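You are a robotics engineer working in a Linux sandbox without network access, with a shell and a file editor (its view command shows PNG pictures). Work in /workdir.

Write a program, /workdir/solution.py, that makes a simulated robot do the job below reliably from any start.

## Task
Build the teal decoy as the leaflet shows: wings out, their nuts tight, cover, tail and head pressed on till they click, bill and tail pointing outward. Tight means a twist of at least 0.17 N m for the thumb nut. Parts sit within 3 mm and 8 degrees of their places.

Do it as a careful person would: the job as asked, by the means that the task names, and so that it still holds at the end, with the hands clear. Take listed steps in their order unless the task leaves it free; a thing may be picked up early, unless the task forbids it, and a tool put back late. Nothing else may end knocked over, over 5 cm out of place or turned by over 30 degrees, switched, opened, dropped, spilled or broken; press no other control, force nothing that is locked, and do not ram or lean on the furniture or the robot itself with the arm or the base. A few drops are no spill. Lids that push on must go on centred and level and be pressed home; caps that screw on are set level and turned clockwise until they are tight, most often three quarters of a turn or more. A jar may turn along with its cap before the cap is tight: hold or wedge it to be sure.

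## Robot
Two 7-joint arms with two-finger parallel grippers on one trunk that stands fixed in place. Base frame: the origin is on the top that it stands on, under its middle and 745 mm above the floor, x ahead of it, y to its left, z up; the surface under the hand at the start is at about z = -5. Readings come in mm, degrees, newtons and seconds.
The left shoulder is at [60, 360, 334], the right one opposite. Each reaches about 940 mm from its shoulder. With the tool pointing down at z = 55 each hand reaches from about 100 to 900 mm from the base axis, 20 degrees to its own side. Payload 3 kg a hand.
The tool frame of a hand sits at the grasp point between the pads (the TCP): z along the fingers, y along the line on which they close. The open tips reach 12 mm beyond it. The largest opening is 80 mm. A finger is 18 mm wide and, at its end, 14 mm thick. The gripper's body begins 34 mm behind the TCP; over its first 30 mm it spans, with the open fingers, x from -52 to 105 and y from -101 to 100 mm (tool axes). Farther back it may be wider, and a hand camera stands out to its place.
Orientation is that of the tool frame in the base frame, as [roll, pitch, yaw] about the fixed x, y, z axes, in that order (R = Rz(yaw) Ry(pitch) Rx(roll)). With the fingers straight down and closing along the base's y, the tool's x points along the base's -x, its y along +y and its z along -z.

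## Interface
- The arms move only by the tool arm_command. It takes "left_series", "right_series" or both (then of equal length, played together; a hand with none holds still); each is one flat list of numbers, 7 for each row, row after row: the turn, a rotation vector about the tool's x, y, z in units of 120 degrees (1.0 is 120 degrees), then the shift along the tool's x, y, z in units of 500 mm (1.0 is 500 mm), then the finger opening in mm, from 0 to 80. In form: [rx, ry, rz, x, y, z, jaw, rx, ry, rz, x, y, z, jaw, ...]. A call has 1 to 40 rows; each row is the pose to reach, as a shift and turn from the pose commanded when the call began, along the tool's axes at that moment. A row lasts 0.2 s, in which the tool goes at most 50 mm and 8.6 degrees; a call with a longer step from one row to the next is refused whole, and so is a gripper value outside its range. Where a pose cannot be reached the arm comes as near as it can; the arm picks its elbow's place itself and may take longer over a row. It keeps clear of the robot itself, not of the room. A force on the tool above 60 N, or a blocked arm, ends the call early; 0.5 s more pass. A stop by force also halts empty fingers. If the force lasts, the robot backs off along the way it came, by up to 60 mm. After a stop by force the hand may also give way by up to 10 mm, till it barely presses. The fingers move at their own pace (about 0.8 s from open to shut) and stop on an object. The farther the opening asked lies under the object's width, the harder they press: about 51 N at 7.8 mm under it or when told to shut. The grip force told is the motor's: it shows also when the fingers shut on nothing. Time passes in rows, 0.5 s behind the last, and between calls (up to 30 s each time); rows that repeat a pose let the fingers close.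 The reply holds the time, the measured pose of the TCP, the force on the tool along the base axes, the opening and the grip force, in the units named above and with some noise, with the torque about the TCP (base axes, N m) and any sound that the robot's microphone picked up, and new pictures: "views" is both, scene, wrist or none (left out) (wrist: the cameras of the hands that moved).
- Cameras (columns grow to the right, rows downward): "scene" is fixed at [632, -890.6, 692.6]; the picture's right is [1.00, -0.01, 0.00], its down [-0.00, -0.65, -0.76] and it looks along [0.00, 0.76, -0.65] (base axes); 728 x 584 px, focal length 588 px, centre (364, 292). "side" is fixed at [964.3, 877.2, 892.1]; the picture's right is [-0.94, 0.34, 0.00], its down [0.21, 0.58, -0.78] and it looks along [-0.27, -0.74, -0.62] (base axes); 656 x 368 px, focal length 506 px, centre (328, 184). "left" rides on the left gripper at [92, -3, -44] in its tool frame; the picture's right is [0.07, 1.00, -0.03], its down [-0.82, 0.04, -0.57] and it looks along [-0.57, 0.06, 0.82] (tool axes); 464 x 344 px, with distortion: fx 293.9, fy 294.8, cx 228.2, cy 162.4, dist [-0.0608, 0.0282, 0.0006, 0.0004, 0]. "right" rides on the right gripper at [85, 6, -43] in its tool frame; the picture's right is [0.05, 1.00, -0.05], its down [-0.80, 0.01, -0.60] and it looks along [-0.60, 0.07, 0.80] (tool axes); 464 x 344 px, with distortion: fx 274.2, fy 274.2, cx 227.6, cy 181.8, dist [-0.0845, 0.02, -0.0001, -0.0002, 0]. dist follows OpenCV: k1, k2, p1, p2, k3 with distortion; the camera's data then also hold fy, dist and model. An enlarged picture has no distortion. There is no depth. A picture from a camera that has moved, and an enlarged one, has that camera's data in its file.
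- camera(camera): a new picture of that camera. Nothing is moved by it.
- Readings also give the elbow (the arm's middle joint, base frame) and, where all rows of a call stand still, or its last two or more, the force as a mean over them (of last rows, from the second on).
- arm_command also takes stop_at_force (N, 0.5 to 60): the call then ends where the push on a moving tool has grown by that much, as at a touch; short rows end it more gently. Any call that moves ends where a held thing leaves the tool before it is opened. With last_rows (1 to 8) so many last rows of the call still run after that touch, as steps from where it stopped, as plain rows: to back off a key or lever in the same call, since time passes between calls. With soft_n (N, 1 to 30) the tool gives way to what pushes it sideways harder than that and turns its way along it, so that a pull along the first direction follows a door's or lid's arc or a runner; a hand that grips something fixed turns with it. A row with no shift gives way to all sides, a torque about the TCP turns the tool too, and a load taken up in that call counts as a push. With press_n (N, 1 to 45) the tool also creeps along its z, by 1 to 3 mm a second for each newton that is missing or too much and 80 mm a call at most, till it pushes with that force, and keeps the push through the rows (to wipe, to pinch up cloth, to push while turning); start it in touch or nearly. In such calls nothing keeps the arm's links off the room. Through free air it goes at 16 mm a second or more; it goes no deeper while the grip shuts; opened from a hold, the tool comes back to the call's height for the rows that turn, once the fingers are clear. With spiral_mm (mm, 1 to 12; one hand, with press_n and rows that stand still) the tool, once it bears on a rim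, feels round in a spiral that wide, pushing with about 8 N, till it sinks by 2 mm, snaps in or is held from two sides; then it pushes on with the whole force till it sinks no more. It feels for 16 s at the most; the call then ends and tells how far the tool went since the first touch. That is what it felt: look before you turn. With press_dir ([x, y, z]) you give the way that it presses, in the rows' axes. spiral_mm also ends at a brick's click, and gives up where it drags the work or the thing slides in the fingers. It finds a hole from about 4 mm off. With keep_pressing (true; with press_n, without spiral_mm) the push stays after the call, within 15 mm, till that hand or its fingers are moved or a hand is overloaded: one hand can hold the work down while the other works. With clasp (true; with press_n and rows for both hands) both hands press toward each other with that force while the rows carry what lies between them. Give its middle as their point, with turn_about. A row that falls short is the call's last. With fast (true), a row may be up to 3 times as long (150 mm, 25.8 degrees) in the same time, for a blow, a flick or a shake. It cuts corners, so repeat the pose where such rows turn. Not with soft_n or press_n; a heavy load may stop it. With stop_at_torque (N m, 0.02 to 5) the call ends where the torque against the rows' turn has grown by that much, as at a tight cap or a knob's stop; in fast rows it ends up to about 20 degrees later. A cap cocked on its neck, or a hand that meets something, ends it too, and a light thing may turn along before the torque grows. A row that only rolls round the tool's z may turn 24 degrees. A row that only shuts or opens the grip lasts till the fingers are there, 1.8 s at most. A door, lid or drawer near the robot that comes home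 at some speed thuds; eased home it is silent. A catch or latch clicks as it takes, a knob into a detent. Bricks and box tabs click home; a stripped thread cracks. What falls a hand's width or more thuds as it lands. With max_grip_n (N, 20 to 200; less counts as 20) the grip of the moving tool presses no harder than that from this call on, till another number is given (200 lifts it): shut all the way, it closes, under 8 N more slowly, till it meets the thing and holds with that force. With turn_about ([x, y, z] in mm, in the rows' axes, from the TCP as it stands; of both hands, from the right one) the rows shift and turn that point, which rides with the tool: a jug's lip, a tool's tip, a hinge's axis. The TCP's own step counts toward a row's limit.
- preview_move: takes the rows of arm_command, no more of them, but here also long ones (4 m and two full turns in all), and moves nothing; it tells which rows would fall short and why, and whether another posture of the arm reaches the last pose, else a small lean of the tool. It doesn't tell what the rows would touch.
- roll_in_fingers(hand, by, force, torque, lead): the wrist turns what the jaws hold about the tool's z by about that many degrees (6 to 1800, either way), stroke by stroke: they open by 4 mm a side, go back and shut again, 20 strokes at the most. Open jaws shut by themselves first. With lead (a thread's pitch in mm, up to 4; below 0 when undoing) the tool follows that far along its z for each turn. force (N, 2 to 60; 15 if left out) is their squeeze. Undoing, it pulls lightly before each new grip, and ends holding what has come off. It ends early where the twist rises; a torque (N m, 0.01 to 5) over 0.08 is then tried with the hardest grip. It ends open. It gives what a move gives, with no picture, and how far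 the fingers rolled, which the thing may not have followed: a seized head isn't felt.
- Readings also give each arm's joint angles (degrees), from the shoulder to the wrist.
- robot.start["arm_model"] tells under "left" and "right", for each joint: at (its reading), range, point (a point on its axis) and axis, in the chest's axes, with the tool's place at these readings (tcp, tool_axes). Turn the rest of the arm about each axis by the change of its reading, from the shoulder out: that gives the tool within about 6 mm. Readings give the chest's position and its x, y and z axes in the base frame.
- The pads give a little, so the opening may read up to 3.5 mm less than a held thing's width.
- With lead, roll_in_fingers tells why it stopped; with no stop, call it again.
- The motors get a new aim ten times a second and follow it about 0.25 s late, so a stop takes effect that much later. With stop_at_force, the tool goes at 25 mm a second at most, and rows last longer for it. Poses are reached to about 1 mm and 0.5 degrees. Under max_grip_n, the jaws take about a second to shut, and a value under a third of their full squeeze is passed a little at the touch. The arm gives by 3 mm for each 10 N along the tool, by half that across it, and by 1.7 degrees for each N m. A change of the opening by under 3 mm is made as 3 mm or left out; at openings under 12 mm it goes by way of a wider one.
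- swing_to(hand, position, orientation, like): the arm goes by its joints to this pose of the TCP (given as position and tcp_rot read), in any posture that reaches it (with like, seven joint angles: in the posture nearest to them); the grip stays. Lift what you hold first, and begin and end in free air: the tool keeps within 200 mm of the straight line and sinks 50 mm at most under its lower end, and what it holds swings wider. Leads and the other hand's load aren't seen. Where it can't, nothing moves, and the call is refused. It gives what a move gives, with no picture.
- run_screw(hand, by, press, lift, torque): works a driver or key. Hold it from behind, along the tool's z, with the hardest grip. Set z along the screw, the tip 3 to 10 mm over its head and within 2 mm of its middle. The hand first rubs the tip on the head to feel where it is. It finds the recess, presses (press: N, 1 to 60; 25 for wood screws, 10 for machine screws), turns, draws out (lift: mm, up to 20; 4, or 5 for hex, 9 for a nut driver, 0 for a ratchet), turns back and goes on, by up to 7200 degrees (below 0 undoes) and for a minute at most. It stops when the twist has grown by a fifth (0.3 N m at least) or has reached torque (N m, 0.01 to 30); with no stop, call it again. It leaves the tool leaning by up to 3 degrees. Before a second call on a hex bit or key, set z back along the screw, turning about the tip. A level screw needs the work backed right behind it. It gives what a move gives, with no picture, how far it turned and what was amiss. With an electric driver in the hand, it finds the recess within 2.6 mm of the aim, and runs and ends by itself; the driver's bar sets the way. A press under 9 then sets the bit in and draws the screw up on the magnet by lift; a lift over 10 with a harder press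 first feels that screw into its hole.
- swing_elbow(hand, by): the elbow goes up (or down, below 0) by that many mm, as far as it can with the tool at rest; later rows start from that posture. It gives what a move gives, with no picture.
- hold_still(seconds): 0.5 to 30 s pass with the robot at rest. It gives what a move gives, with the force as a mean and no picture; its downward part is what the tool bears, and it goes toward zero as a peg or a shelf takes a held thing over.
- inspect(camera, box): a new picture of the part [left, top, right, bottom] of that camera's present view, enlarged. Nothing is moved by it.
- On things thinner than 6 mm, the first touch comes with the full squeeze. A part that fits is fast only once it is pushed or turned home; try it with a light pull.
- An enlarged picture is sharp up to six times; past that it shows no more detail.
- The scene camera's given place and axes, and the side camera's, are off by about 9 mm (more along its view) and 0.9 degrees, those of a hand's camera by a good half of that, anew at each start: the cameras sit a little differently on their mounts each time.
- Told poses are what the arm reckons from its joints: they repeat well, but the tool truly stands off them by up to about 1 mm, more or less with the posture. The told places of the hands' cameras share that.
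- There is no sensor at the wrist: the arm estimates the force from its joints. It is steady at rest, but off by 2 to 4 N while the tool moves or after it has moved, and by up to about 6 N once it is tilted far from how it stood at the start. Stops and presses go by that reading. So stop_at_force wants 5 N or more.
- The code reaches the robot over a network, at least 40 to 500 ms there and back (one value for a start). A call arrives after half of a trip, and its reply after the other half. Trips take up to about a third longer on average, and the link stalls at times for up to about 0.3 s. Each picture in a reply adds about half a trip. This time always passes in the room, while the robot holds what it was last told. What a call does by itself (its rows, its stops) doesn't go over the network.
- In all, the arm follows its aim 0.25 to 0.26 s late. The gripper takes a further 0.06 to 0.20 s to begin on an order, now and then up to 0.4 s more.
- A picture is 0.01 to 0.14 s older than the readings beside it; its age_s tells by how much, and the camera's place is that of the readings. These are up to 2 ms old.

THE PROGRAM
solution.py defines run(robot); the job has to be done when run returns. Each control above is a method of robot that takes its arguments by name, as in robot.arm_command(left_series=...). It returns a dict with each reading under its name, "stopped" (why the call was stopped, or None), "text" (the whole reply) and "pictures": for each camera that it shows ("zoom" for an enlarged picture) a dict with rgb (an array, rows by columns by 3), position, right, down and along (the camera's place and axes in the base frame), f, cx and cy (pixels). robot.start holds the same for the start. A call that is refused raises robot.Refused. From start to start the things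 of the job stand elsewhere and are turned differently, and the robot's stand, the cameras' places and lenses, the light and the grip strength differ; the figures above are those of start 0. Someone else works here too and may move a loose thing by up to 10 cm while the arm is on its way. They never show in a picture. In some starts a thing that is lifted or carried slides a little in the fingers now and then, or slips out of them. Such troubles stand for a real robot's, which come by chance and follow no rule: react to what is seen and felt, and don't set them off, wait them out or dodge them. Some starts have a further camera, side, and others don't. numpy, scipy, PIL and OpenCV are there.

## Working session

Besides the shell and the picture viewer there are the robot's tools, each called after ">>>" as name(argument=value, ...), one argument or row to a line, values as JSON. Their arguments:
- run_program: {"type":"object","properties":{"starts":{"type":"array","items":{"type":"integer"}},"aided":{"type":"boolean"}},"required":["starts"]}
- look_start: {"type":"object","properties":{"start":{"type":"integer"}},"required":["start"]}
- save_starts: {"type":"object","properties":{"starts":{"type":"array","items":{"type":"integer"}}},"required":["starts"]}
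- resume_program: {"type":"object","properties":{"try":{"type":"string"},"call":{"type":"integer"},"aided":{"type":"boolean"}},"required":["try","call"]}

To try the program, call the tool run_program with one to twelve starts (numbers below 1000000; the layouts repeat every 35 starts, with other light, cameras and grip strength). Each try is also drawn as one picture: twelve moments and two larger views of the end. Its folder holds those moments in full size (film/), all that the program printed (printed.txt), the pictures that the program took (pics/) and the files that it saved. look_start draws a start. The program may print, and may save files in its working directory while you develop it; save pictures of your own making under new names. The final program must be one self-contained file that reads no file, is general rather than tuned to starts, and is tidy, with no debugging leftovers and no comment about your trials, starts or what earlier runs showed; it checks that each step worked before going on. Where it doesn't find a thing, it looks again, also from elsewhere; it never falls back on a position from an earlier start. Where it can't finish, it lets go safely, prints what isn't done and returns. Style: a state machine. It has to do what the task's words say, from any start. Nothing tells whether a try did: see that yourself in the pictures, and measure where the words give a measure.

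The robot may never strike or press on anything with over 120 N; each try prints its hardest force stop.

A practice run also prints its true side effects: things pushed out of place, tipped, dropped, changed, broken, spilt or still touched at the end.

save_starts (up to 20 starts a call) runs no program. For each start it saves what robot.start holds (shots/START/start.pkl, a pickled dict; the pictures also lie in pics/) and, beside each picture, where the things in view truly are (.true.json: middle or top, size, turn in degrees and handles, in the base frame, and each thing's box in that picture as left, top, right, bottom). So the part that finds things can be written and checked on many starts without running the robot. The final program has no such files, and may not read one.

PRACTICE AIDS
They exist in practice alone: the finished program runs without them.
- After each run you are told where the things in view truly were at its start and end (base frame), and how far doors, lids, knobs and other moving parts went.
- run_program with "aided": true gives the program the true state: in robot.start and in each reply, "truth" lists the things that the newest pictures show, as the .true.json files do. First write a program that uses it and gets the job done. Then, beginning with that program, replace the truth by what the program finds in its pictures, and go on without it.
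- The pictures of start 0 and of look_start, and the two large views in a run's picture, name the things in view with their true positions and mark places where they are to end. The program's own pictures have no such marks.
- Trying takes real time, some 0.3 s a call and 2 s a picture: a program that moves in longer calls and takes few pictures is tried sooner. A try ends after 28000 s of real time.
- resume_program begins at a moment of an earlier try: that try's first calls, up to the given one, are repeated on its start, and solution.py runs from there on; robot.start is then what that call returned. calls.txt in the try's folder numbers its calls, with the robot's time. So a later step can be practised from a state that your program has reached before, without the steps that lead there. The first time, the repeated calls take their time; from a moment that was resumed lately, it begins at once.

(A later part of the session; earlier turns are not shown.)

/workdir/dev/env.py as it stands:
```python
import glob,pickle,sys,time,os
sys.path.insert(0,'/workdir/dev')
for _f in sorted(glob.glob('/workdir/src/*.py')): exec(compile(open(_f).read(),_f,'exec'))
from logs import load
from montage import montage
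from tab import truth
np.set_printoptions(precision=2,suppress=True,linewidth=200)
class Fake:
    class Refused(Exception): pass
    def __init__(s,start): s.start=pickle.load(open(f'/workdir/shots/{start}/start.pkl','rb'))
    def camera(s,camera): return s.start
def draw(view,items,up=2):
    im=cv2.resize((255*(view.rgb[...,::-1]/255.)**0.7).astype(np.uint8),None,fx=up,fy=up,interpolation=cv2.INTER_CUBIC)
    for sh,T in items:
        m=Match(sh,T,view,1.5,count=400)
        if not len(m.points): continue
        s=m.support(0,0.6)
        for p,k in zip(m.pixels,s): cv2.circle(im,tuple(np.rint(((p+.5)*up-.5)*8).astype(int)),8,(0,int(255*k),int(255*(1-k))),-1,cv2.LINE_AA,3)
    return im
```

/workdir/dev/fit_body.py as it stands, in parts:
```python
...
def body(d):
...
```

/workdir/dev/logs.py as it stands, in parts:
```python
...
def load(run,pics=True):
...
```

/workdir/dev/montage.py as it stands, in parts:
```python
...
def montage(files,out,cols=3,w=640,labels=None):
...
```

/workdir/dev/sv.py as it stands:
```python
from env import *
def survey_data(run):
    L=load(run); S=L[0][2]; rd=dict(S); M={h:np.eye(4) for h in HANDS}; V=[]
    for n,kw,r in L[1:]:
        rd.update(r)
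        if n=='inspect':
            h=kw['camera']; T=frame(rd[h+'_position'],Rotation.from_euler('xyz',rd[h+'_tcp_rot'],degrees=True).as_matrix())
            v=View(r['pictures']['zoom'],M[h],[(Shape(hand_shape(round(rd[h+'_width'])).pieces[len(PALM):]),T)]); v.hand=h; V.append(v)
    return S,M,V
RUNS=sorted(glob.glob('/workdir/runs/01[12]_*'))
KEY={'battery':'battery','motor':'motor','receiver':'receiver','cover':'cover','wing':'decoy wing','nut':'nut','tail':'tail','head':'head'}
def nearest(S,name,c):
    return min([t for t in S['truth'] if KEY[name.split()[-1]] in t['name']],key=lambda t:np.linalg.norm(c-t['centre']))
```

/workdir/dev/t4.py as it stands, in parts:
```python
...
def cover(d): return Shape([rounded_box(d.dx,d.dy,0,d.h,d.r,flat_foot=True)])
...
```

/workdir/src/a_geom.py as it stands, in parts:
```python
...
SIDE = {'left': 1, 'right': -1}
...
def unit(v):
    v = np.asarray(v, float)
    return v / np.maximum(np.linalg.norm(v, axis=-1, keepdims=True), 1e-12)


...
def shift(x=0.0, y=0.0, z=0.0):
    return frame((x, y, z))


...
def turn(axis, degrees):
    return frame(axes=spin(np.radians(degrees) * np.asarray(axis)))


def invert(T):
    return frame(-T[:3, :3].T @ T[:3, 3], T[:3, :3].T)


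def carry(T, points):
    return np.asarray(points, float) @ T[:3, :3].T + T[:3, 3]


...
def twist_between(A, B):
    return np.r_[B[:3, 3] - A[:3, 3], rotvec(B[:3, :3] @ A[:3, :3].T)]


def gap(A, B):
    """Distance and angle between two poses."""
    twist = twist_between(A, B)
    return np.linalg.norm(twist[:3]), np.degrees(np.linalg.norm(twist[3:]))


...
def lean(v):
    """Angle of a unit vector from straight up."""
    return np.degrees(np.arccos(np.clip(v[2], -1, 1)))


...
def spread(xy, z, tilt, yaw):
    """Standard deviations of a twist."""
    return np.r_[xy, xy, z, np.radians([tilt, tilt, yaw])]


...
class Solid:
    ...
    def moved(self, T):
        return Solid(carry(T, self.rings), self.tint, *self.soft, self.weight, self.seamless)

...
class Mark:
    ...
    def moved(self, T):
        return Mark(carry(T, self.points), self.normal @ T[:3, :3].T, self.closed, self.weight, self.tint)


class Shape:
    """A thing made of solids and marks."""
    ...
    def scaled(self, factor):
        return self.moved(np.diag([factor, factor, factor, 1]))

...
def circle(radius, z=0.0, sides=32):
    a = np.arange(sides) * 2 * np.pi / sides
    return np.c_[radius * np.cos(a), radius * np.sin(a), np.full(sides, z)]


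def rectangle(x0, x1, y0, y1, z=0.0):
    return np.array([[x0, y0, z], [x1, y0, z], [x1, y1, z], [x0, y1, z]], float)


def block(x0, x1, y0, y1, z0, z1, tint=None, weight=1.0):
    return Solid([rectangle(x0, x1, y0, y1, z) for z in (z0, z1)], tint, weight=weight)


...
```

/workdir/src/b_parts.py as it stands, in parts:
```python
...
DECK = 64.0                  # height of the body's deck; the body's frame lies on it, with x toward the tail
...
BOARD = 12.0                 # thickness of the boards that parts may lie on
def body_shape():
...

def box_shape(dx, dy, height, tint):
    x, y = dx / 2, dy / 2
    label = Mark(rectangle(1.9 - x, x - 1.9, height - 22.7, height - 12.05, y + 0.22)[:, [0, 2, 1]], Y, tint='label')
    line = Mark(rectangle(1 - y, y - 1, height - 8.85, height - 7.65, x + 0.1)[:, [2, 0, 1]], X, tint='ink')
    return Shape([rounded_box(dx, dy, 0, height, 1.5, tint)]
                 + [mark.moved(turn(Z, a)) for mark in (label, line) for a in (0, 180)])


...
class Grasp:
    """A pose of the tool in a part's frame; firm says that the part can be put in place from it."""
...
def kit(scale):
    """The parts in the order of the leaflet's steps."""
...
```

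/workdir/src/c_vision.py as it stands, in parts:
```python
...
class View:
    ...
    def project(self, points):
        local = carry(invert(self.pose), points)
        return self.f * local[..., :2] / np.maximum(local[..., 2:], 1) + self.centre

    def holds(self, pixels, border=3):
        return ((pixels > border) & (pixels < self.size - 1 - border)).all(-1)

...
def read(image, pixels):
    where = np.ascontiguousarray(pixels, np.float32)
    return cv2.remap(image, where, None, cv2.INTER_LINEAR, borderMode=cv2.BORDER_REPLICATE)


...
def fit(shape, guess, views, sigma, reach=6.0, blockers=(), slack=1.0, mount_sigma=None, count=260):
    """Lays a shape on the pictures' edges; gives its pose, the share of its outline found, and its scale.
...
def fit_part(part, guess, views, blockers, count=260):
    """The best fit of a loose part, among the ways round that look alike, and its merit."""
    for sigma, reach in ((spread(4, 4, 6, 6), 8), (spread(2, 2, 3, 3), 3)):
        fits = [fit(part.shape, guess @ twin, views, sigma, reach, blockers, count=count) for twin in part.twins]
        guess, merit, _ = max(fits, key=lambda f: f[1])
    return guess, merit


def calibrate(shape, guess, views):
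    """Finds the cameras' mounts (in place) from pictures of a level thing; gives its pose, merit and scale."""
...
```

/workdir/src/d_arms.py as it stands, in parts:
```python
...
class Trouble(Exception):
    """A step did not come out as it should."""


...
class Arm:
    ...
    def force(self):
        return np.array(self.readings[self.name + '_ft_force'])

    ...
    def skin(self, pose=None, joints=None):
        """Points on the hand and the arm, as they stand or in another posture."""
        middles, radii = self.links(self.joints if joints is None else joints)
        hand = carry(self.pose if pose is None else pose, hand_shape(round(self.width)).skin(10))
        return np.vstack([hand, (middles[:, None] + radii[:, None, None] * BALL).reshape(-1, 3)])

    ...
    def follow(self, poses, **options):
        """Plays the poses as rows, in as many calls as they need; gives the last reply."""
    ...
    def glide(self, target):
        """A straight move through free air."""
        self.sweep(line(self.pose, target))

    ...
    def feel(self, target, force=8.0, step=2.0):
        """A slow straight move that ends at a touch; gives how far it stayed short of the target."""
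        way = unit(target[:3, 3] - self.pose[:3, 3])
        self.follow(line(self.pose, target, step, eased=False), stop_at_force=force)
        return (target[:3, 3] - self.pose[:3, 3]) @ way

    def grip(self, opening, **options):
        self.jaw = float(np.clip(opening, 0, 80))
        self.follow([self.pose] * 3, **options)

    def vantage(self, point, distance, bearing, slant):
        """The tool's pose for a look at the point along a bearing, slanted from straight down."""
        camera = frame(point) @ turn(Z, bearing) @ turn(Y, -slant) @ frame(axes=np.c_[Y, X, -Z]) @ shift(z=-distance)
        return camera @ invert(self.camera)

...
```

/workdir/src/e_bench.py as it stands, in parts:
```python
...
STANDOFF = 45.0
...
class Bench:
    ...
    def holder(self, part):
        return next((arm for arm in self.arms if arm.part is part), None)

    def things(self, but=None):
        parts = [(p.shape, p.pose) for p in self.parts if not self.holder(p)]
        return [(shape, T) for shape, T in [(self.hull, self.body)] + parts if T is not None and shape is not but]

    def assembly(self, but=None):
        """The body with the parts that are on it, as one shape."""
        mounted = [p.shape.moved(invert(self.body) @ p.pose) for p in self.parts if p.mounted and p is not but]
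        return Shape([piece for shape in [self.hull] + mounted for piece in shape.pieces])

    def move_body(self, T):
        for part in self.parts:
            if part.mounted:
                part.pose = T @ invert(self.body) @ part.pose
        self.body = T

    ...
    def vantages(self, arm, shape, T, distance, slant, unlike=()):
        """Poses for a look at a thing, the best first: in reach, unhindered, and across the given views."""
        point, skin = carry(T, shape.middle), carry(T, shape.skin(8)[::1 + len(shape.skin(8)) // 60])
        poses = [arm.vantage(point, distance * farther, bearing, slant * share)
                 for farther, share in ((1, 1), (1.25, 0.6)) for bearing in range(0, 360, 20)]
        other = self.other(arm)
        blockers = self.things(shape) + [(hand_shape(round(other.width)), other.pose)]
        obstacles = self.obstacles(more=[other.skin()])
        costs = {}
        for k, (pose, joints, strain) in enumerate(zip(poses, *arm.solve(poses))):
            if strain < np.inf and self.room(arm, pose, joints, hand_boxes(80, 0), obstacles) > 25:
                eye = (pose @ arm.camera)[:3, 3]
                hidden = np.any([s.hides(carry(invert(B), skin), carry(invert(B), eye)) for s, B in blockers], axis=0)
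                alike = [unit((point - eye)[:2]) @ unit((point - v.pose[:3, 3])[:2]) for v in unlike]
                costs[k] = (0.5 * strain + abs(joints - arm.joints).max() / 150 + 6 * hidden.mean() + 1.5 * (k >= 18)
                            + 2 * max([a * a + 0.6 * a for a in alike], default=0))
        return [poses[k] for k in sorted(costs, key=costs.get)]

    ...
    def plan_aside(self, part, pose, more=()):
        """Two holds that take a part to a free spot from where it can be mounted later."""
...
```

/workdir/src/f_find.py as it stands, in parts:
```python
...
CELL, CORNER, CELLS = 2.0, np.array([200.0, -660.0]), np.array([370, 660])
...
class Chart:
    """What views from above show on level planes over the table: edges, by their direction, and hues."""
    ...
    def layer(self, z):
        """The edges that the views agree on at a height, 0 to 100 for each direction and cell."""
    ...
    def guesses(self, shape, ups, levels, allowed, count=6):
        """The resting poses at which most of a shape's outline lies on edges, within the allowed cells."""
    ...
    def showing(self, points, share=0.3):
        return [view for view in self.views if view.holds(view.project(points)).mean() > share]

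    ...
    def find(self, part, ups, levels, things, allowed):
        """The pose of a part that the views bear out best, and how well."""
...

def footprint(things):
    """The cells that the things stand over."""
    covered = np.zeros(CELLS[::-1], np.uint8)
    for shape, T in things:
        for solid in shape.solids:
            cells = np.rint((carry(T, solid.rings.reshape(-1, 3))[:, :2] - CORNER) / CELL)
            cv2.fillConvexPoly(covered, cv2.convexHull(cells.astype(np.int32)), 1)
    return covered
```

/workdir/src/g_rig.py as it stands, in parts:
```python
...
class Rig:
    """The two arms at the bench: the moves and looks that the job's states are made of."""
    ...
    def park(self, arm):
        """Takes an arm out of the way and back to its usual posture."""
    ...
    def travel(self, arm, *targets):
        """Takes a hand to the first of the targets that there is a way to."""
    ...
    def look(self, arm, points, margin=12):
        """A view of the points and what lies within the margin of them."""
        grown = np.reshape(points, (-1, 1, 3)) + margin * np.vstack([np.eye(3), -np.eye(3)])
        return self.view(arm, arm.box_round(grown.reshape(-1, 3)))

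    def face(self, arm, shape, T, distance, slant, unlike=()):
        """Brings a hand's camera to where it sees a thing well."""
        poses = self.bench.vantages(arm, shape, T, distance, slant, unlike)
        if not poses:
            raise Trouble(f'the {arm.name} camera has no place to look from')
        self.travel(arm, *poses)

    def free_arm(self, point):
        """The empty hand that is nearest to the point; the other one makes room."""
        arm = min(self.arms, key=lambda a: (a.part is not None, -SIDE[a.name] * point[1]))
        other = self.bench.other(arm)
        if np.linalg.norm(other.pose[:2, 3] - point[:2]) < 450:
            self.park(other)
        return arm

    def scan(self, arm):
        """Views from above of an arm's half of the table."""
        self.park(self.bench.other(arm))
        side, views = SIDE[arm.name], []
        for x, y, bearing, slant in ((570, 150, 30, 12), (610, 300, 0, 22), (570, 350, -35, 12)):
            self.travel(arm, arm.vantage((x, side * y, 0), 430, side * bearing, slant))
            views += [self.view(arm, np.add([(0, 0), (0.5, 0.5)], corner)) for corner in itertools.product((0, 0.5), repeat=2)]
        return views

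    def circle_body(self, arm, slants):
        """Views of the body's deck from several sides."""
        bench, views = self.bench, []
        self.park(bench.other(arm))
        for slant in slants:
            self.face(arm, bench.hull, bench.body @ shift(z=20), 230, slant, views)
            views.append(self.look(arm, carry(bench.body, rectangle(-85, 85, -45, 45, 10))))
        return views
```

View /workdir/tmp/m1.png

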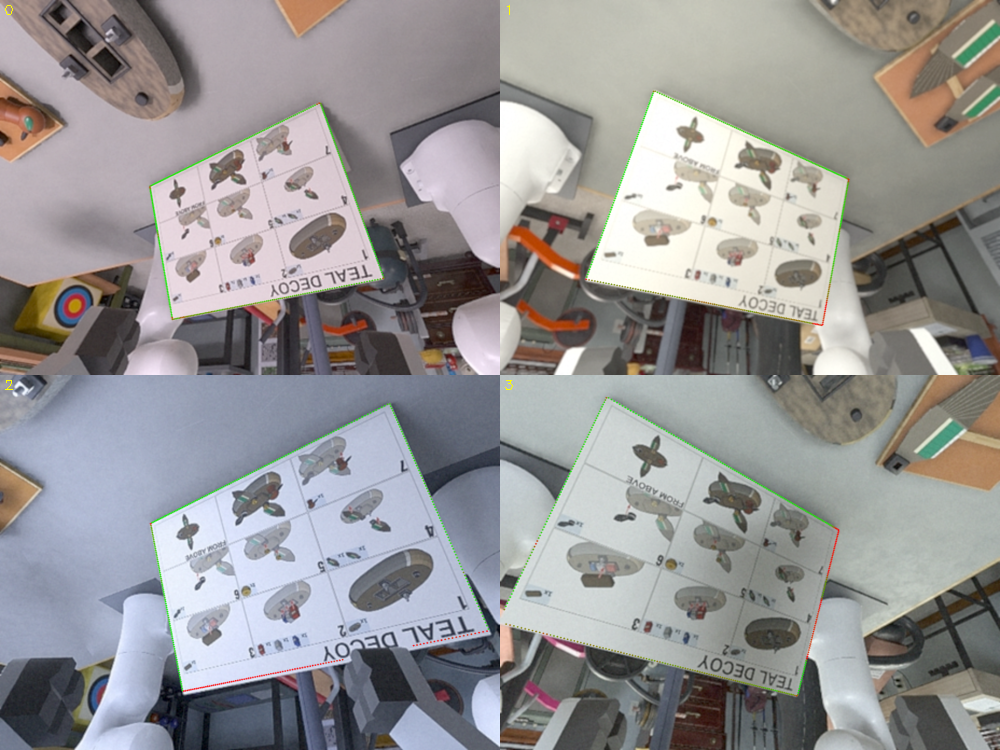

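```bash
cd /workdir && python3 - <<'E'
s=open('src/f_find.py').read()
s=s.replace('''

def footprint(things):''','''
    def ground(self, things):
        """Points on the boards, and bare level spots among the things, each with its free radius."""
        places = np.dstack([*(CORNER[:, None, None] + CELL * np.indices(CELLS[::-1])[::-1]),
                            np.full(CELLS[::-1], self.table + BOARD)])
        votes = np.zeros(CELLS[::-1])
        for view in self.views:
            pixels = view.project(places)
            red, blue = cv2.split(read(self.hues[view], pixels))
            votes += view.holds(pixels) * np.where((red > 0.15) & (blue < -0.2) & (red - blue > 0.45), 2, -1)
        orange = cv2.morphologyEx(np.uint8(votes > 0), cv2.MORPH_OPEN, disc(11))
        covered = cv2.dilate(footprint(things[1:]), disc(8))
        boards = np.zeros_like(orange)
        count, labels = cv2.connectedComponents(cv2.dilate(orange, disc(12)) | covered)
        for label in range(1, count):
            cells = cv2.findNonZero(orange * (labels == label))
            if cells is not None and max(cv2.minAreaRect(cells)[1]) * CELL < 340:
                cv2.fillConvexPoly(boards, cv2.boxPoints(cv2.minAreaRect(cells)).astype(np.int32), 1)
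        boards = cv2.dilate(boards | orange, disc(4))
        edges = np.where(boards, *(self.layer(4 * round(z / 4)).max(0) for z in (self.table + BOARD + 4, self.table)))
        bare = ((edges < 45) | covered) & (votes != 0) & (cv2.morphologyEx(boards, cv2.MORPH_GRADIENT, disc(6)) == 0)
        among = np.array([carry(T, shape.middle)[:2] for shape, T in things] + [(360, 450), (360, -450)])
        inside = cv2.fillConvexPoly(np.zeros_like(orange), cv2.convexHull(np.int32((among - CORNER) / CELL)), 1)
        places[boards == 0, 2] = self.table
        spots = np.dstack([places, CELL * cv2.distanceTransform(bare, cv2.DIST_L2, 3) * inside])[::8, ::8]
        return places[::2, ::2][boards[::2, ::2] > 0] - 1.5 * Z, spots.reshape(-1, 4)


def disc(radius):
    return cv2.getStructuringElement(cv2.MORPH_ELLIPSE, (2 * int(radius / CELL) + 1,) * 2)


def footprint(things):''')
open('src/f_find.py','w').write(s)
s=open('src/b_parts.py').read()
s=s.replace('''def box_shape(''','''def leaflet_shape(margin=0):
    return Shape([block(-305, -8, -210 - margin, 210 + margin, 0, 1, 'label').moved(turn(Y, 60))])


def box_shape(''')
open('src/b_parts.py','w').write(s)
E
cat > dev/t13.py <<'E'
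from sv import *
cal=pickle.load(open('tmp/cal2.pkl','rb')); F=pickle.load(open('tmp/found.pkl','rb')); ims=[]; GR={}
for run in RUNS:
    S,M,V=survey_data(run); B,k,M0=cal[run]; table=B[2,3]-DECK*k
    for h in M: M[h][:]=M0[h]
    ch=Chart(V[:24],table); things=[(body_shape().scaled(k),B)]+[(p.shape,F[run][p.name]) for p in kit(k)]
    bo,sp=GR[run]=ch.ground(things); im=cv2.cvtColor(np.uint8(ch.layer(4*round((table+12)/4)).max(0)*2.5),cv2.COLOR_GRAY2BGR)
    c=np.int32((bo[:,:2]-CORNER)/CELL); im[c[:,1],c[:,0],2]=255
    for c in np.int32((sp[sp[:,3]>45,:2]-CORNER)/CELL): cv2.circle(im,tuple(c),2,(0,255,0),-1)
    ims.append(im)
montage(ims,'tmp/m1.png',5,280); pickle.dump(GR,open('tmp/ground.pkl','wb'))
E
python3 dev/t13.py
```

```text
(no output)
```

View /workdir/tmp/m1.png

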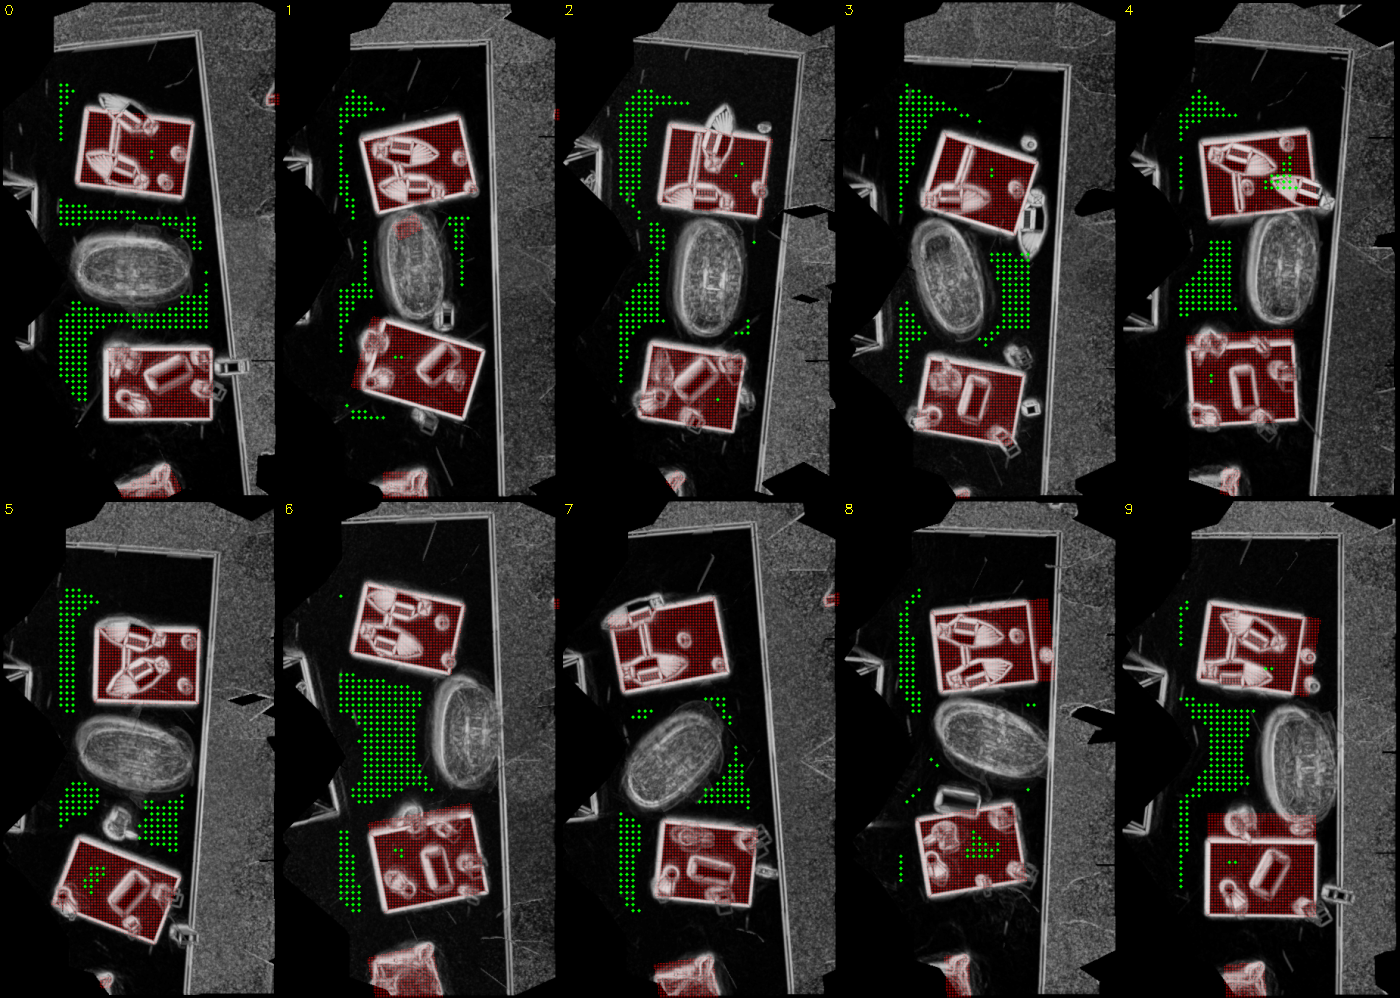

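```bash
cd /workdir && python3 - <<'E'
s=open('src/f_find.py').read()
s=s.replace('''        orange = cv2.morphologyEx(np.uint8(votes > 0), cv2.MORPH_OPEN, disc(11))
        covered = cv2.dilate(footprint(things[1:]), disc(8))
''','''        orange = cv2.morphologyEx((votes > 0) & ~cv2.dilate(footprint(things), disc(8)), cv2.MORPH_OPEN, disc(10))
        covered = cv2.dilate(footprint(things[1:]), disc(24))
''')
open('src/f_find.py','w').write(s)
s=open('src/g_rig.py').read()
old=s[s.index("    def circle_body("):]
new='''    def circle_body(self, arm, stations):
        """Views of the body's deck from several sides; the stations are distances and slants."""
        bench, views = self.bench, []
        self.park(bench.other(arm))
        for distance, slant in stations:
            self.face(arm, bench.hull, bench.body @ shift(z=20), distance, slant, views)
            views.append(self.look(arm, carry(bench.body, rectangle(-85, 85, -45, 45, 10))))
        return views

    def sight_body(self, view, blockers=(), but=None):
        """Where a view shows the body to be; None if it is not about where it was."""
        T, merit, _ = fit(self.bench.assembly(but), self.bench.body, [view], spread(2, 0.6, 0.08, 1), 5, blockers,
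                          count=500)
        print('   body merit %.2f' % merit, twist_between(self.bench.body, T) * [1, 1, 1, 57, 57, 57])  # DEV
        return T if merit > 0.4 else None

    def gauge(self, part, on_body):
        """Measures with both cameras how a part sits in the hand; on_body, also where the body is under it."""
        bench = self.bench
        arm = bench.holder(part)
        guess = arm.pose @ invert(arm.grasp.pose)
        points = carry(guess, part.shape.corners)
        if on_body:
            points = np.vstack([points, carry(bench.body @ shift(*0.6 * part.goals[0][:2, 3]), circle(55))])
        own, far = (self.look(a, points) for a in (arm, bench.other(arm)))
        if on_body:
            bodies = [self.sight_body(view, [(part.shape, guess)]) for view in (own, far)]
            if bodies[1] is None:
                raise Trouble('the body is not where it was', State.FIND_BODY)
            bench.move_body(bodies[0] if bodies[0] is not None else bodies[1])
            far.told = bench.body @ invert(bodies[1]) @ far.told
        fits = [fit(part.shape, guess, [own, far], sigma, reach, bench.things(), 0.3 if on_body else 1.5)
                for sigma, reach in ((spread(1, 1, 0.7, 0.7), 3), (spread(4, 4, 6, 3), 10))]
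        T, merit, _ = fits[fits[1][1] > fits[0][1] + 0.05]
        print('   held merit %.2f %.2f' % (fits[0][1], fits[1][1]), twist_between(invert(arm.pose) @ guess, invert(arm.pose) @ T) * [1, 1, 1, 57, 57, 57])  # DEV
        if merit < 0.35:
            raise Trouble(f'the {part.name} is not seen in the hand')
        arm.grasp = Grasp(invert(T) @ arm.pose, arm.grasp.width, 0, arm.grasp.firm)
        return T

    def take(self, arm, part, grasp, pose):
        """Moves the open hand in to a grasp on the part and closes it."""
        target = pose @ grasp.pose
        back = (target[:3, 3] - arm.pose[:3, 3]) @ target[:3, 2]
        arm.glide(target @ shift(z=-back))
        if arm.feel(target, step=4) > 4:
            raise Trouble(f'the fingers met something on their way to the {part.name}')
        arm.grip(0)
        print('   took', arm.width, grasp.width, arm.force, gap(arm.pose, target))  # DEV
        if not -5 < arm.width - grasp.width < 3:
            arm.grip(arm.width + 8)
            raise Trouble(f'the fingers did not close on the {part.name} as they should')
        arm.part, arm.grasp = part, Grasp(invert(pose) @ arm.pose, grasp.width, 0, grasp.firm)

    def let_go(self, arm, back=STANDOFF):
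        arm.grip(max(arm.width, arm.grasp.width) + 6)
        arm.part = None
        arm.glide(arm.pose @ shift(z=-back))
'''
open('src/g_rig.py','w').write(s.replace(old,new))
s=open('src/d_arms.py').read()
s=s.replace('''    """A step did not come out as it should."""
''','''    """A step did not come out as it should; remedy is the state to go on from, if a special one is needed."""

    def __init__(self, reason, remedy=None):
        super().__init__(reason)
        self.remedy = remedy
''')
open('src/d_arms.py','w').write(s)
E
cat > src/h_job.py <<'E'


# ---------------------------------------------------------------- the state machine

State = enum.Enum('State', 'SURVEY FIND_BODY SEARCH CHOOSE EXAMINE PLAN PICK HAND_OVER SET_ASIDE ALIGN SEAT PRESS '
                           'SCREW CHECK REVIEW GIVE_UP DONE')


class Job:
    """Each state is the method of that name; it gives the next state or raises Trouble."""

    def __init__(self, robot):
        self.robot, self.rig = robot, Rig(robot)
        self.bench = self.rig.bench
        self.leaflet = carry(shift(345), leaflet_shape(90).skin(15))
        self.bench.fixtures = self.leaflet
        self.part, self.holds, self.in_the_way = None, None, False
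        self.troubles = collections.Counter()

    def run(self):
        state = State.SURVEY
        while state is not State.DONE:
            try:
                state = getattr(self, state.name.lower())()
            except (Trouble, self.robot.Refused) as trouble:
                state = self.recover(trouble)

    def recover(self, trouble):
        """Gets the hands clear after a trouble and gives the state to go on from."""
        print('Trouble:', trouble)
        return State.GIVE_UP

    def survey(self):
        """Finds the body, calibrates the cameras and the kit's size on it, and finds everything else."""
        rig, bench = self.rig, self.bench
        chart = Chart([view for arm in rig.arms for view in rig.scan(arm)], bench.table)
        bench.body = chart.guesses(bench.hull, [Z], range(-20, 11, 6), 1 - footprint([]))[0]
        views, glances = chart.showing(carry(bench.body, circle(40)), 0.9), []
        for arm in rig.arms[::-1]:
            views += rig.circle_body(arm, ((330, 15), (170, 35), (240, 50), (320, 40), (180, 45)))
            rig.travel(arm, arm.vantage((220, 0, 100), 500, -150 * SIDE[arm.name], 50))
            glances.append(rig.view(arm))
        ways = [bench.body @ turn(Z, a) for a in (0, 180)]
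        guess = max(ways, key=lambda T: sum(fit(bench.hull, T, [v], spread(6, 6, 0.5, 2), 14)[1] for v in views))
        bench.body, merit, scale = calibrate(bench.hull, guess, views)
        print('   calibrated', merit, scale, bench.body[:3, 3])  # DEV
        if merit < 0.5:
            raise Trouble('the body is not found', State.SURVEY)
        bench.hull, bench.parts, bench.table = bench.hull.scaled(scale), kit(scale), bench.body[2, 3] - DECK * scale
        T, merit, _ = max((fit(leaflet_shape(), shift(290, y, bench.table) @ turn(Z, yaw), glances, spread(30, 1, 1, 6), 30)
                           for y in range(-80, 81, 40) for yaw in (-10, 0, 10)), key=lambda f: f[1])
        if merit > 0.55:
            self.leaflet = carry(T, leaflet_shape(5).skin(10))
        self.find_parts(Chart(chart.views, bench.table))
        return State.CHOOSE

    def find_parts(self, chart):
        bench = self.bench
        loose = sorted((p for p in bench.parts if not p.mounted and not bench.holder(p)), key=lambda p: -p.shape.radius)
        for part in loose:
            part.pose = None
        for part in loose:
            things = bench.things()
            T, merit = chart.find(part, part.ups, bench.table + np.array([0, BOARD]), things, 1 - footprint(things))
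            part.pose = T if merit > 0.36 else None
            print('   found', part.name, '%.2f' % merit, carry(T, part.shape.middle), '%.0f' % lean(T[:3, 2]))  # DEV
        if not len(bench.spots):
            boards, bench.spots = chart.ground(bench.things())
            bench.fixtures = np.vstack([self.leaflet, boards])

    def search(self):
        """Looks the table over again."""
        self.find_parts(Chart([view for arm in self.rig.arms for view in self.rig.scan(arm)], self.bench.table))
        if self.part.pose is None:
            raise Trouble(f'the {self.part.name} is not found', State.SEARCH)
        return State.EXAMINE

    def wings_to_come(self):
        bench = self.bench
        return [carry(bench.body @ p.goals[0], p.shape.skin()) for p in bench.parts[:bench.parts.index(self.part)]
                if 'wing' in p.name and not p.mounted]

    def choose(self):
        """Takes up the next part, or first one that the next wing would cover."""
        bench = self.bench
        waiting = [part for part in bench.parts if not part.mounted]
        if not waiting:
            return State.REVIEW
        self.in_the_way = True
        for self.part in waiting[1:] if 'wing' in waiting[0].name else ():
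            if self.part.pose is not None and not bench.plan(self.part, self.part.pose, self.wings_to_come()):
                return State.EXAMINE
        self.part, self.in_the_way = waiting[0], False
        return State.SEARCH if self.part.pose is None else State.EXAMINE

    def examine(self):
        """Looks at the part closely from two sides, or three, to learn just how it lies."""
        rig, part, views = self.rig, self.part, []
        arm = rig.free_arm(part.pose[:3, 3])
        for slant in (35, 45, 40):
            rig.face(arm, part.shape, part.pose, 200, slant, views)
            views.append(rig.look(arm, carry(part.pose, part.shape.corners), 18))
            if len(views) > 1:
                part.pose, merit = fit_part(part, part.pose, views, self.bench.things(part.shape))
                print('   examined %.2f' % merit, carry(part.pose, part.shape.middle), '%.1f' % lean(part.pose[:3, 2]))  # DEV
                if merit > (0.6 if len(views) == 2 else 0.48):
                    return State.PLAN
        raise Trouble(f'the {part.name} is not where it was', State.SEARCH)

    def plan(self):
        bench, part = self.bench, self.part
        pose = None if bench.holder(part) else part.pose
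        self.holds = None if self.in_the_way else bench.plan(part, pose)
        self.aside = not self.holds
        self.holds = self.holds or bench.plan_aside(part, pose, self.wings_to_come())
        if not self.holds:
            raise Trouble(f'there is no way to handle the {part.name}')
        print('   plan', self.aside, [(h.arm.name, round(h.cost, 1), round(h.room, 1), None if h.pose is None else round(lean(-(h.pose @ h.grasp.pose)[:3, 2]))) for h in self.holds])  # DEV
        return self.onward() if pose is None else State.PICK

    def onward(self):
        """The state for the next hold of the plan, now that the present one is taken."""
        del self.holds[0]
        return State.HAND_OVER if len(self.holds) > 1 else State.SET_ASIDE if self.aside else State.ALIGN

    def pick(self):
        rig, part, (_, arm, grasp, pose, room) = self.rig, self.part, self.holds[0]
        rig.make_room(arm, pose[:3, 3])
        arm.jaw = min(80, grasp.width + 6 + min(room, 10))
        rig.travel(arm, pose @ grasp.pose @ shift(z=-STANDOFF))
        view = rig.look(arm, carry(pose, part.shape.corners))
        T, merit, _ = fit(part.shape, pose, [view], spread(1.5, 0.3, 0.2, 1), 4, self.bench.things(part.shape))
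        print('   last look %.2f' % merit, twist_between(pose, T) * [1, 1, 1, 57, 57, 57])  # DEV
        if merit < 0.4:
            raise Trouble(f'the {part.name} is not where it was', State.SEARCH)
        rig.take(arm, part, grasp, T)
        arm.glide(shift(z=30) @ arm.pose @ shift(z=-15))
        return self.onward()

    def hand_over(self):
        rig, part, (_, taker, grasp, pose, _) = self.rig, self.part, self.holds[0]
        giver = self.bench.holder(part)
        rig.park(taker)
        rig.travel(giver, pose @ giver.grasp.pose)
        taker.jaw = grasp.width + 10
        rig.travel(taker, pose @ grasp.pose @ shift(z=-70))
        rig.take(taker, part, grasp, rig.gauge(part, False))
        rig.let_go(giver, 70)
        rig.park(giver)
        return self.onward()

    def set_aside(self):
        rig, part, (_, arm, _, pose, _) = self.rig, self.part, self.holds[0]
        rig.make_room(arm, pose[:3, 3])
        target = pose @ arm.grasp.pose
        rig.travel(arm, shift(z=30) @ target)
        arm.feel(shift(z=-2) @ target, 6)
        part.pose = arm.pose @ invert(arm.grasp.pose)
        rig.let_go(arm)
        return State.CHOOSE

    def align(self):
        """Holds the part just over its place, as both cameras see it."""
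        rig, bench, part, (_, arm, _, pose, _) = self.rig, self.bench, self.part, self.holds[0]
        self.goal = invert(bench.body) @ pose
        rig.make_room(arm, pose[:3, 3], 300)
        hover = shift(z=part.depth + 28) @ pose
        rig.travel(arm, hover @ arm.grasp.pose)
        rig.face(bench.other(arm), part.shape, hover, 330, 65, [arm.pose @ arm.camera])
        rig.gauge(part, True)
        arm.glide(shift(z=part.depth + 24) @ bench.body @ self.goal @ arm.grasp.pose)
        return State.SEAT

    def seat(self):
        """Lowers the part into its place by feel."""
        rig, part = self.rig, self.part
        arm = self.bench.holder(part)
        target = self.bench.body @ self.goal @ arm.grasp.pose
        short = arm.feel(shift(z=-8) @ target) - 8
        print('   short %.1f' % short, arm.force, arm.torque, twist_between(target, arm.pose)[:3])  # DEV
        if part.fastening == 'click':
            for _ in range(8):
                reply = arm.follow([shift(z=-2.5) @ arm.pose] * 3)
                print('   press', arm.force, twist_between(target, arm.pose)[:3], arm.width)  # DEV
                if abs(arm.force[2]) > 45:
                    break
        if part.fastening == 'screw':
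            for _ in range(3):
                reply = arm.call('roll_in_fingers', hand=arm.name, by=1800, torque=0.22, lead=1.0)
                print('   roll', arm.force, twist_between(target, arm.pose)[:3], arm.width)  # DEV
                if reply['stopped']:
                    break
        else:
            arm.follow([shift(z=abs(arm.force[2]) * 0.3) @ arm.pose] * 2)
        rig.let_go(arm)
        part.pose, part.mounted = self.bench.body @ self.goal, True
        return State.CHECK

    def check(self):
        rig, bench, part = self.rig, self.bench, self.part
        points = np.vstack([carry(part.pose, part.shape.corners), carry(bench.body @ shift(*0.6 * part.goals[0][:2, 3]), circle(55))])
        views = [rig.look(arm, points) for arm in rig.arms]
        for view in views:
            T = rig.sight_body(view, [(part.shape, part.pose)], part)
            if T is not None:
                view.told = bench.body @ invert(T) @ view.told
        T, merit, _ = fit(part.shape, part.pose, views, spread(1, 4, 2, 2), 6, bench.things(part.shape), 0.3)
        print('   check %.2f' % merit, twist_between(np.eye(4), invert(part.pose) @ T) * [1, 1, 1, 57, 57, 57])  # DEV
        return State.CHOOSE

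    def review(self):
        for arm in self.rig.arms:
            self.rig.park(arm)
        return State.DONE

    def give_up(self):
        return State.DONE


def run(robot):
    Job(robot).run()
E
python3 - <<'E'
s=open('/workdir/src/g_rig.py').read()
old=s[s.index("    def free_arm("):s.index("    def scan(")]
new='''    def make_room(self, arm, point, radius=450):
        """Parks the other arm if it is near a point where this one is to work."""
        other = self.bench.other(arm)
        if np.linalg.norm(other.pose[:2, 3] - point[:2]) < radius:
            self.park(other)

    def free_arm(self, point):
        """The empty hand on the point's side of the table, with room made for it."""
        arm = min(self.arms, key=lambda a: (a.part is not None, -SIDE[a.name] * point[1]))
        self.make_room(arm, point)
        return arm

'''
s=s.replace(old,new).replace("distance, slant, views)","distance, slant, [v.pose for v in views])").replace("fits[fits[1][1] > fits[0][1] + 0.05]","fits[int(fits[1][1] > fits[0][1] + 0.05)]")
open('/workdir/src/g_rig.py','w').write(s)
s=open('/workdir/src/e_bench.py').read()
s=s.replace("unit((point - v.pose[:3, 3])[:2]) for v in unlike]","unit((point - C[:3, 3])[:2]) for C in unlike]").replace("across the given views","across the given cameras")
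open('/workdir/src/e_bench.py','w').write(s)
s=open('/workdir/src/h_job.py').read()
s=s.replace("200, slant, views)","200, slant, [v.pose for v in views])")
open('/workdir/src/h_job.py','w').write(s)
E
cat > dev/logwrap.py <<'E'
# ---- development wrapper ----
import pickle as _pickle, time as _time, sys as _sys
np.set_printoptions(precision=2, suppress=True, linewidth=200, legacy='1.25')
class _Log:
    def __init__(s, robot):
        s._r = robot; s.start = robot.start; s.Refused = robot.Refused
        s._f = open('log.pkl', 'wb'); s.n = 0; s.t = 0; s._put('start', {}, robot.start)
    def _put(s, name, kw, r):
        q = dict(r); q['pictures'] = {k: dict(v, rgb=cv2.imencode('.png', v['rgb'])[1]) for k, v in r.get('pictures', {}).items()}
        _pickle.dump((name, kw, q), s._f); s._f.flush()
    def __getattr__(s, name):
        def call(**kw):
            try: r = getattr(s._r, name)(**kw)
            except s.Refused as e: s._put('refused', kw, {'text': str(e)}); raise
            s.n += 1; s._put(name, kw, r); s.t = r.get('time_s', s.t)
            if name not in ('inspect', 'camera'):
                extra = [l for l in r['text'].splitlines() if not l.startswith(('left_', 'right_', 'time_s', 'chest', 'left joints allow', 'right joints allow'))]
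                if extra: print('      [%d %s]' % (s.n, name), ' | '.join(extra)[:330])
            return r
        return call
def _traced(name):
    f = getattr(Job, name)
    def g(self):
        print('%s %s  #%d t=%.0f' % (name.upper(), self.part.name if self.part else '', self.robot.n, self.robot.t)); return f(self)
    setattr(Job, name, g)
for _s in State:
    if hasattr(Job, _s.name.lower()): _traced(_s.name.lower())
_run = run
def run(robot):
    log = _Log(robot); t = _time.time()
    out = _sys.stdout; _sys.stdout = open('out.txt', 'w', buffering=1)
    try:
        _run(log)
    finally:
        _sys.stdout = out; L = open('out.txt').readlines()
        print('troubles %d | %s | real %.0f cpu %.0f' % (sum(l.startswith('Trouble') for l in L), L[-1].strip()[-200:], _time.time() - t, _time.process_time()))
E
cat > dev/t14.py <<'E'
from sv import *
cal=pickle.load(open('tmp/cal2.pkl','rb')); F=pickle.load(open('tmp/found.pkl','rb')); GR=pickle.load(open('tmp/ground.pkl','rb'))
for run in RUNS:
    job=Job(Fake(int(run.split('start')[1]))); b=job.bench; B,k,_=cal[run]; b.body,b.hull,b.parts,b.table=B,b.hull.scaled(k),kit(k),B[2,3]-DECK*k
    b.fixtures=np.vstack([carry(shift(290),leaflet_shape(5).skin(10)),GR[run][0]]); b.spots=GR[run][1]; S=load(run,False)[0][2]
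    for p in b.parts: p.pose=F[run][p.name]; c=carry(p.pose,p.shape.middle); p.pose[:3,3]+=nearest(S,p.name,c)['centre']-c
    txt=[]; t0=time.time()
    for it in range(16):
        if job.choose() is State.REVIEW: break
        p=job.part; H=None if job.in_the_way else b.plan(p,p.pose); aside=not H; H=H or b.plan_aside(p,p.pose,job.wings_to_come())
        if not H: txt.append(p.name+' FAIL'); p.pose,p.mounted=B@p.goals[0],True; continue
        d=' '.join('%s%d/%.0f'%(h.arm.name[0],lean(-(h.pose@h.grasp.pose)[:3,2]),h.room) for h in H)
        txt.append(p.name.split()[-1]+(' ASIDE ' if aside else ' ')+d); p.pose,p.mounted=H[-1].pose,not aside
    print(run[-7:],'%.0fs'%(time.time()-t0),'; '.join(txt))
E
python3 dev/t13.py; python3 dev/t14.py
```

```text
_start2 20s battery l0/10 r65/0 l75/3 l0/3; motor FAIL; receiver l0/27 l0/3; cover l1/7 l0/4; wing r26/2 r14/4; wing r0/5 r0/4; nut r3/6 r0/7; nut r2/7 r0/7; tail l0/7 l0/4; head l18/5 r58/25 r0/25
_start3 19s battery l0/1 r59/2 r0/2; motor FAIL; receiver l0/11 r75/2 r0/2; cover l0/6 l0/4; wing r2/5 r0/3; wing r0/2 r0/3; nut r1/6 r0/4; nut r0/7 r0/4; tail l0/6 l0/4; head r2/15 l61/24 l0/24
start12 14s battery l0/25 l0/3; motor l1/21 l0/2; receiver l0/16 l0/3; cover l14/4 l14/3; left wing FAIL; left nut FAIL; wing r5/4 r0/4; nut r0/6 r0/5; tail l14/1 l14/2; head l0/36 l0/26
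start14 16s battery l0/40 l0/1; motor FAIL; receiver l1/1 r39/3 r0/3; cover l0/7 l0/4; left wing FAIL; wing l15/3 l15/4; nut r2/9 r0/5; nut r1/7 r0/5; tail l1/5 l0/4; head l11/15 r72/25 r0/25
start20 6s battery l0/40 l0/2; motor l0/20 l0/2; receiver l0/22 r90/3 r0/3; cover l5/8 l0/4; wing l0/5 l0/4; wing r0/2 r0/4; nut r3/7 r0/5; nut r3/7 r0/5; tail l0/6 l0/4; head l14/17 r64/26 r0/26
start22 8s battery l0/40 l0/1; motor ASIDE l1/8 l0/11; motor l14/9 r58/1 r0/1; receiver l0/26 l0/3; cover l0/5 l0/4; wing ASIDE r0/5 r0/3; head ASIDE l3/14 l4/15; wing r0/5 r0/4; wing r0/3 r0/4; nut r1/8 r0/6; nut r1/8 r0/7; tail r14/3 r15/2; head l43/2 r56/24 r14/24
start30 17s battery l0/37 l0/2; motor FAIL; receiver l0/21 r90/2 r0/2; cover l2/4 l0/4; wing r0/4 r0/3; wing l0/5 l0/3; nut r2/8 r0/4; nut r2/8 r0/4; tail l0/5 l0/4; head l7/11 r62/24 r0/24
_start4 18s battery l0/40 l0/2; motor FAIL; receiver l14/6 r72/3 r0/3; cover l0/7 l0/4; right wing FAIL; wing l0/4 l0/4; nut r2/7 r0/6; nut r1/7 r0/6; tail l0/6 l0/4; head r0/10 r0/25
_start7 17s battery l0/40 l0/2; motor FAIL; receiver l1/21 r90/2 r0/2; cover r8/5 r0/4; left wing FAIL; wing r1/5 r0/3; nut r2/7 r0/5; nut r1/2 l90/6 l0/6; tail r1/5 r0/4; head l11/13 r58/26 r0/26
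_start8 8s battery l0/40 l0/3; motor l13/8 r44/2 r0/2; receiver l15/13 r83/3 r0/3; cover l2/6 l0/4; head ASIDE r11/13 r10/15; wing r0/5 r0/4; wing l3/8 l0/4; nut r1/6 r0/5; nut r0/7 r0/5; tail l0/7 l0/4; head r10/15 l44/26 l0/26
```

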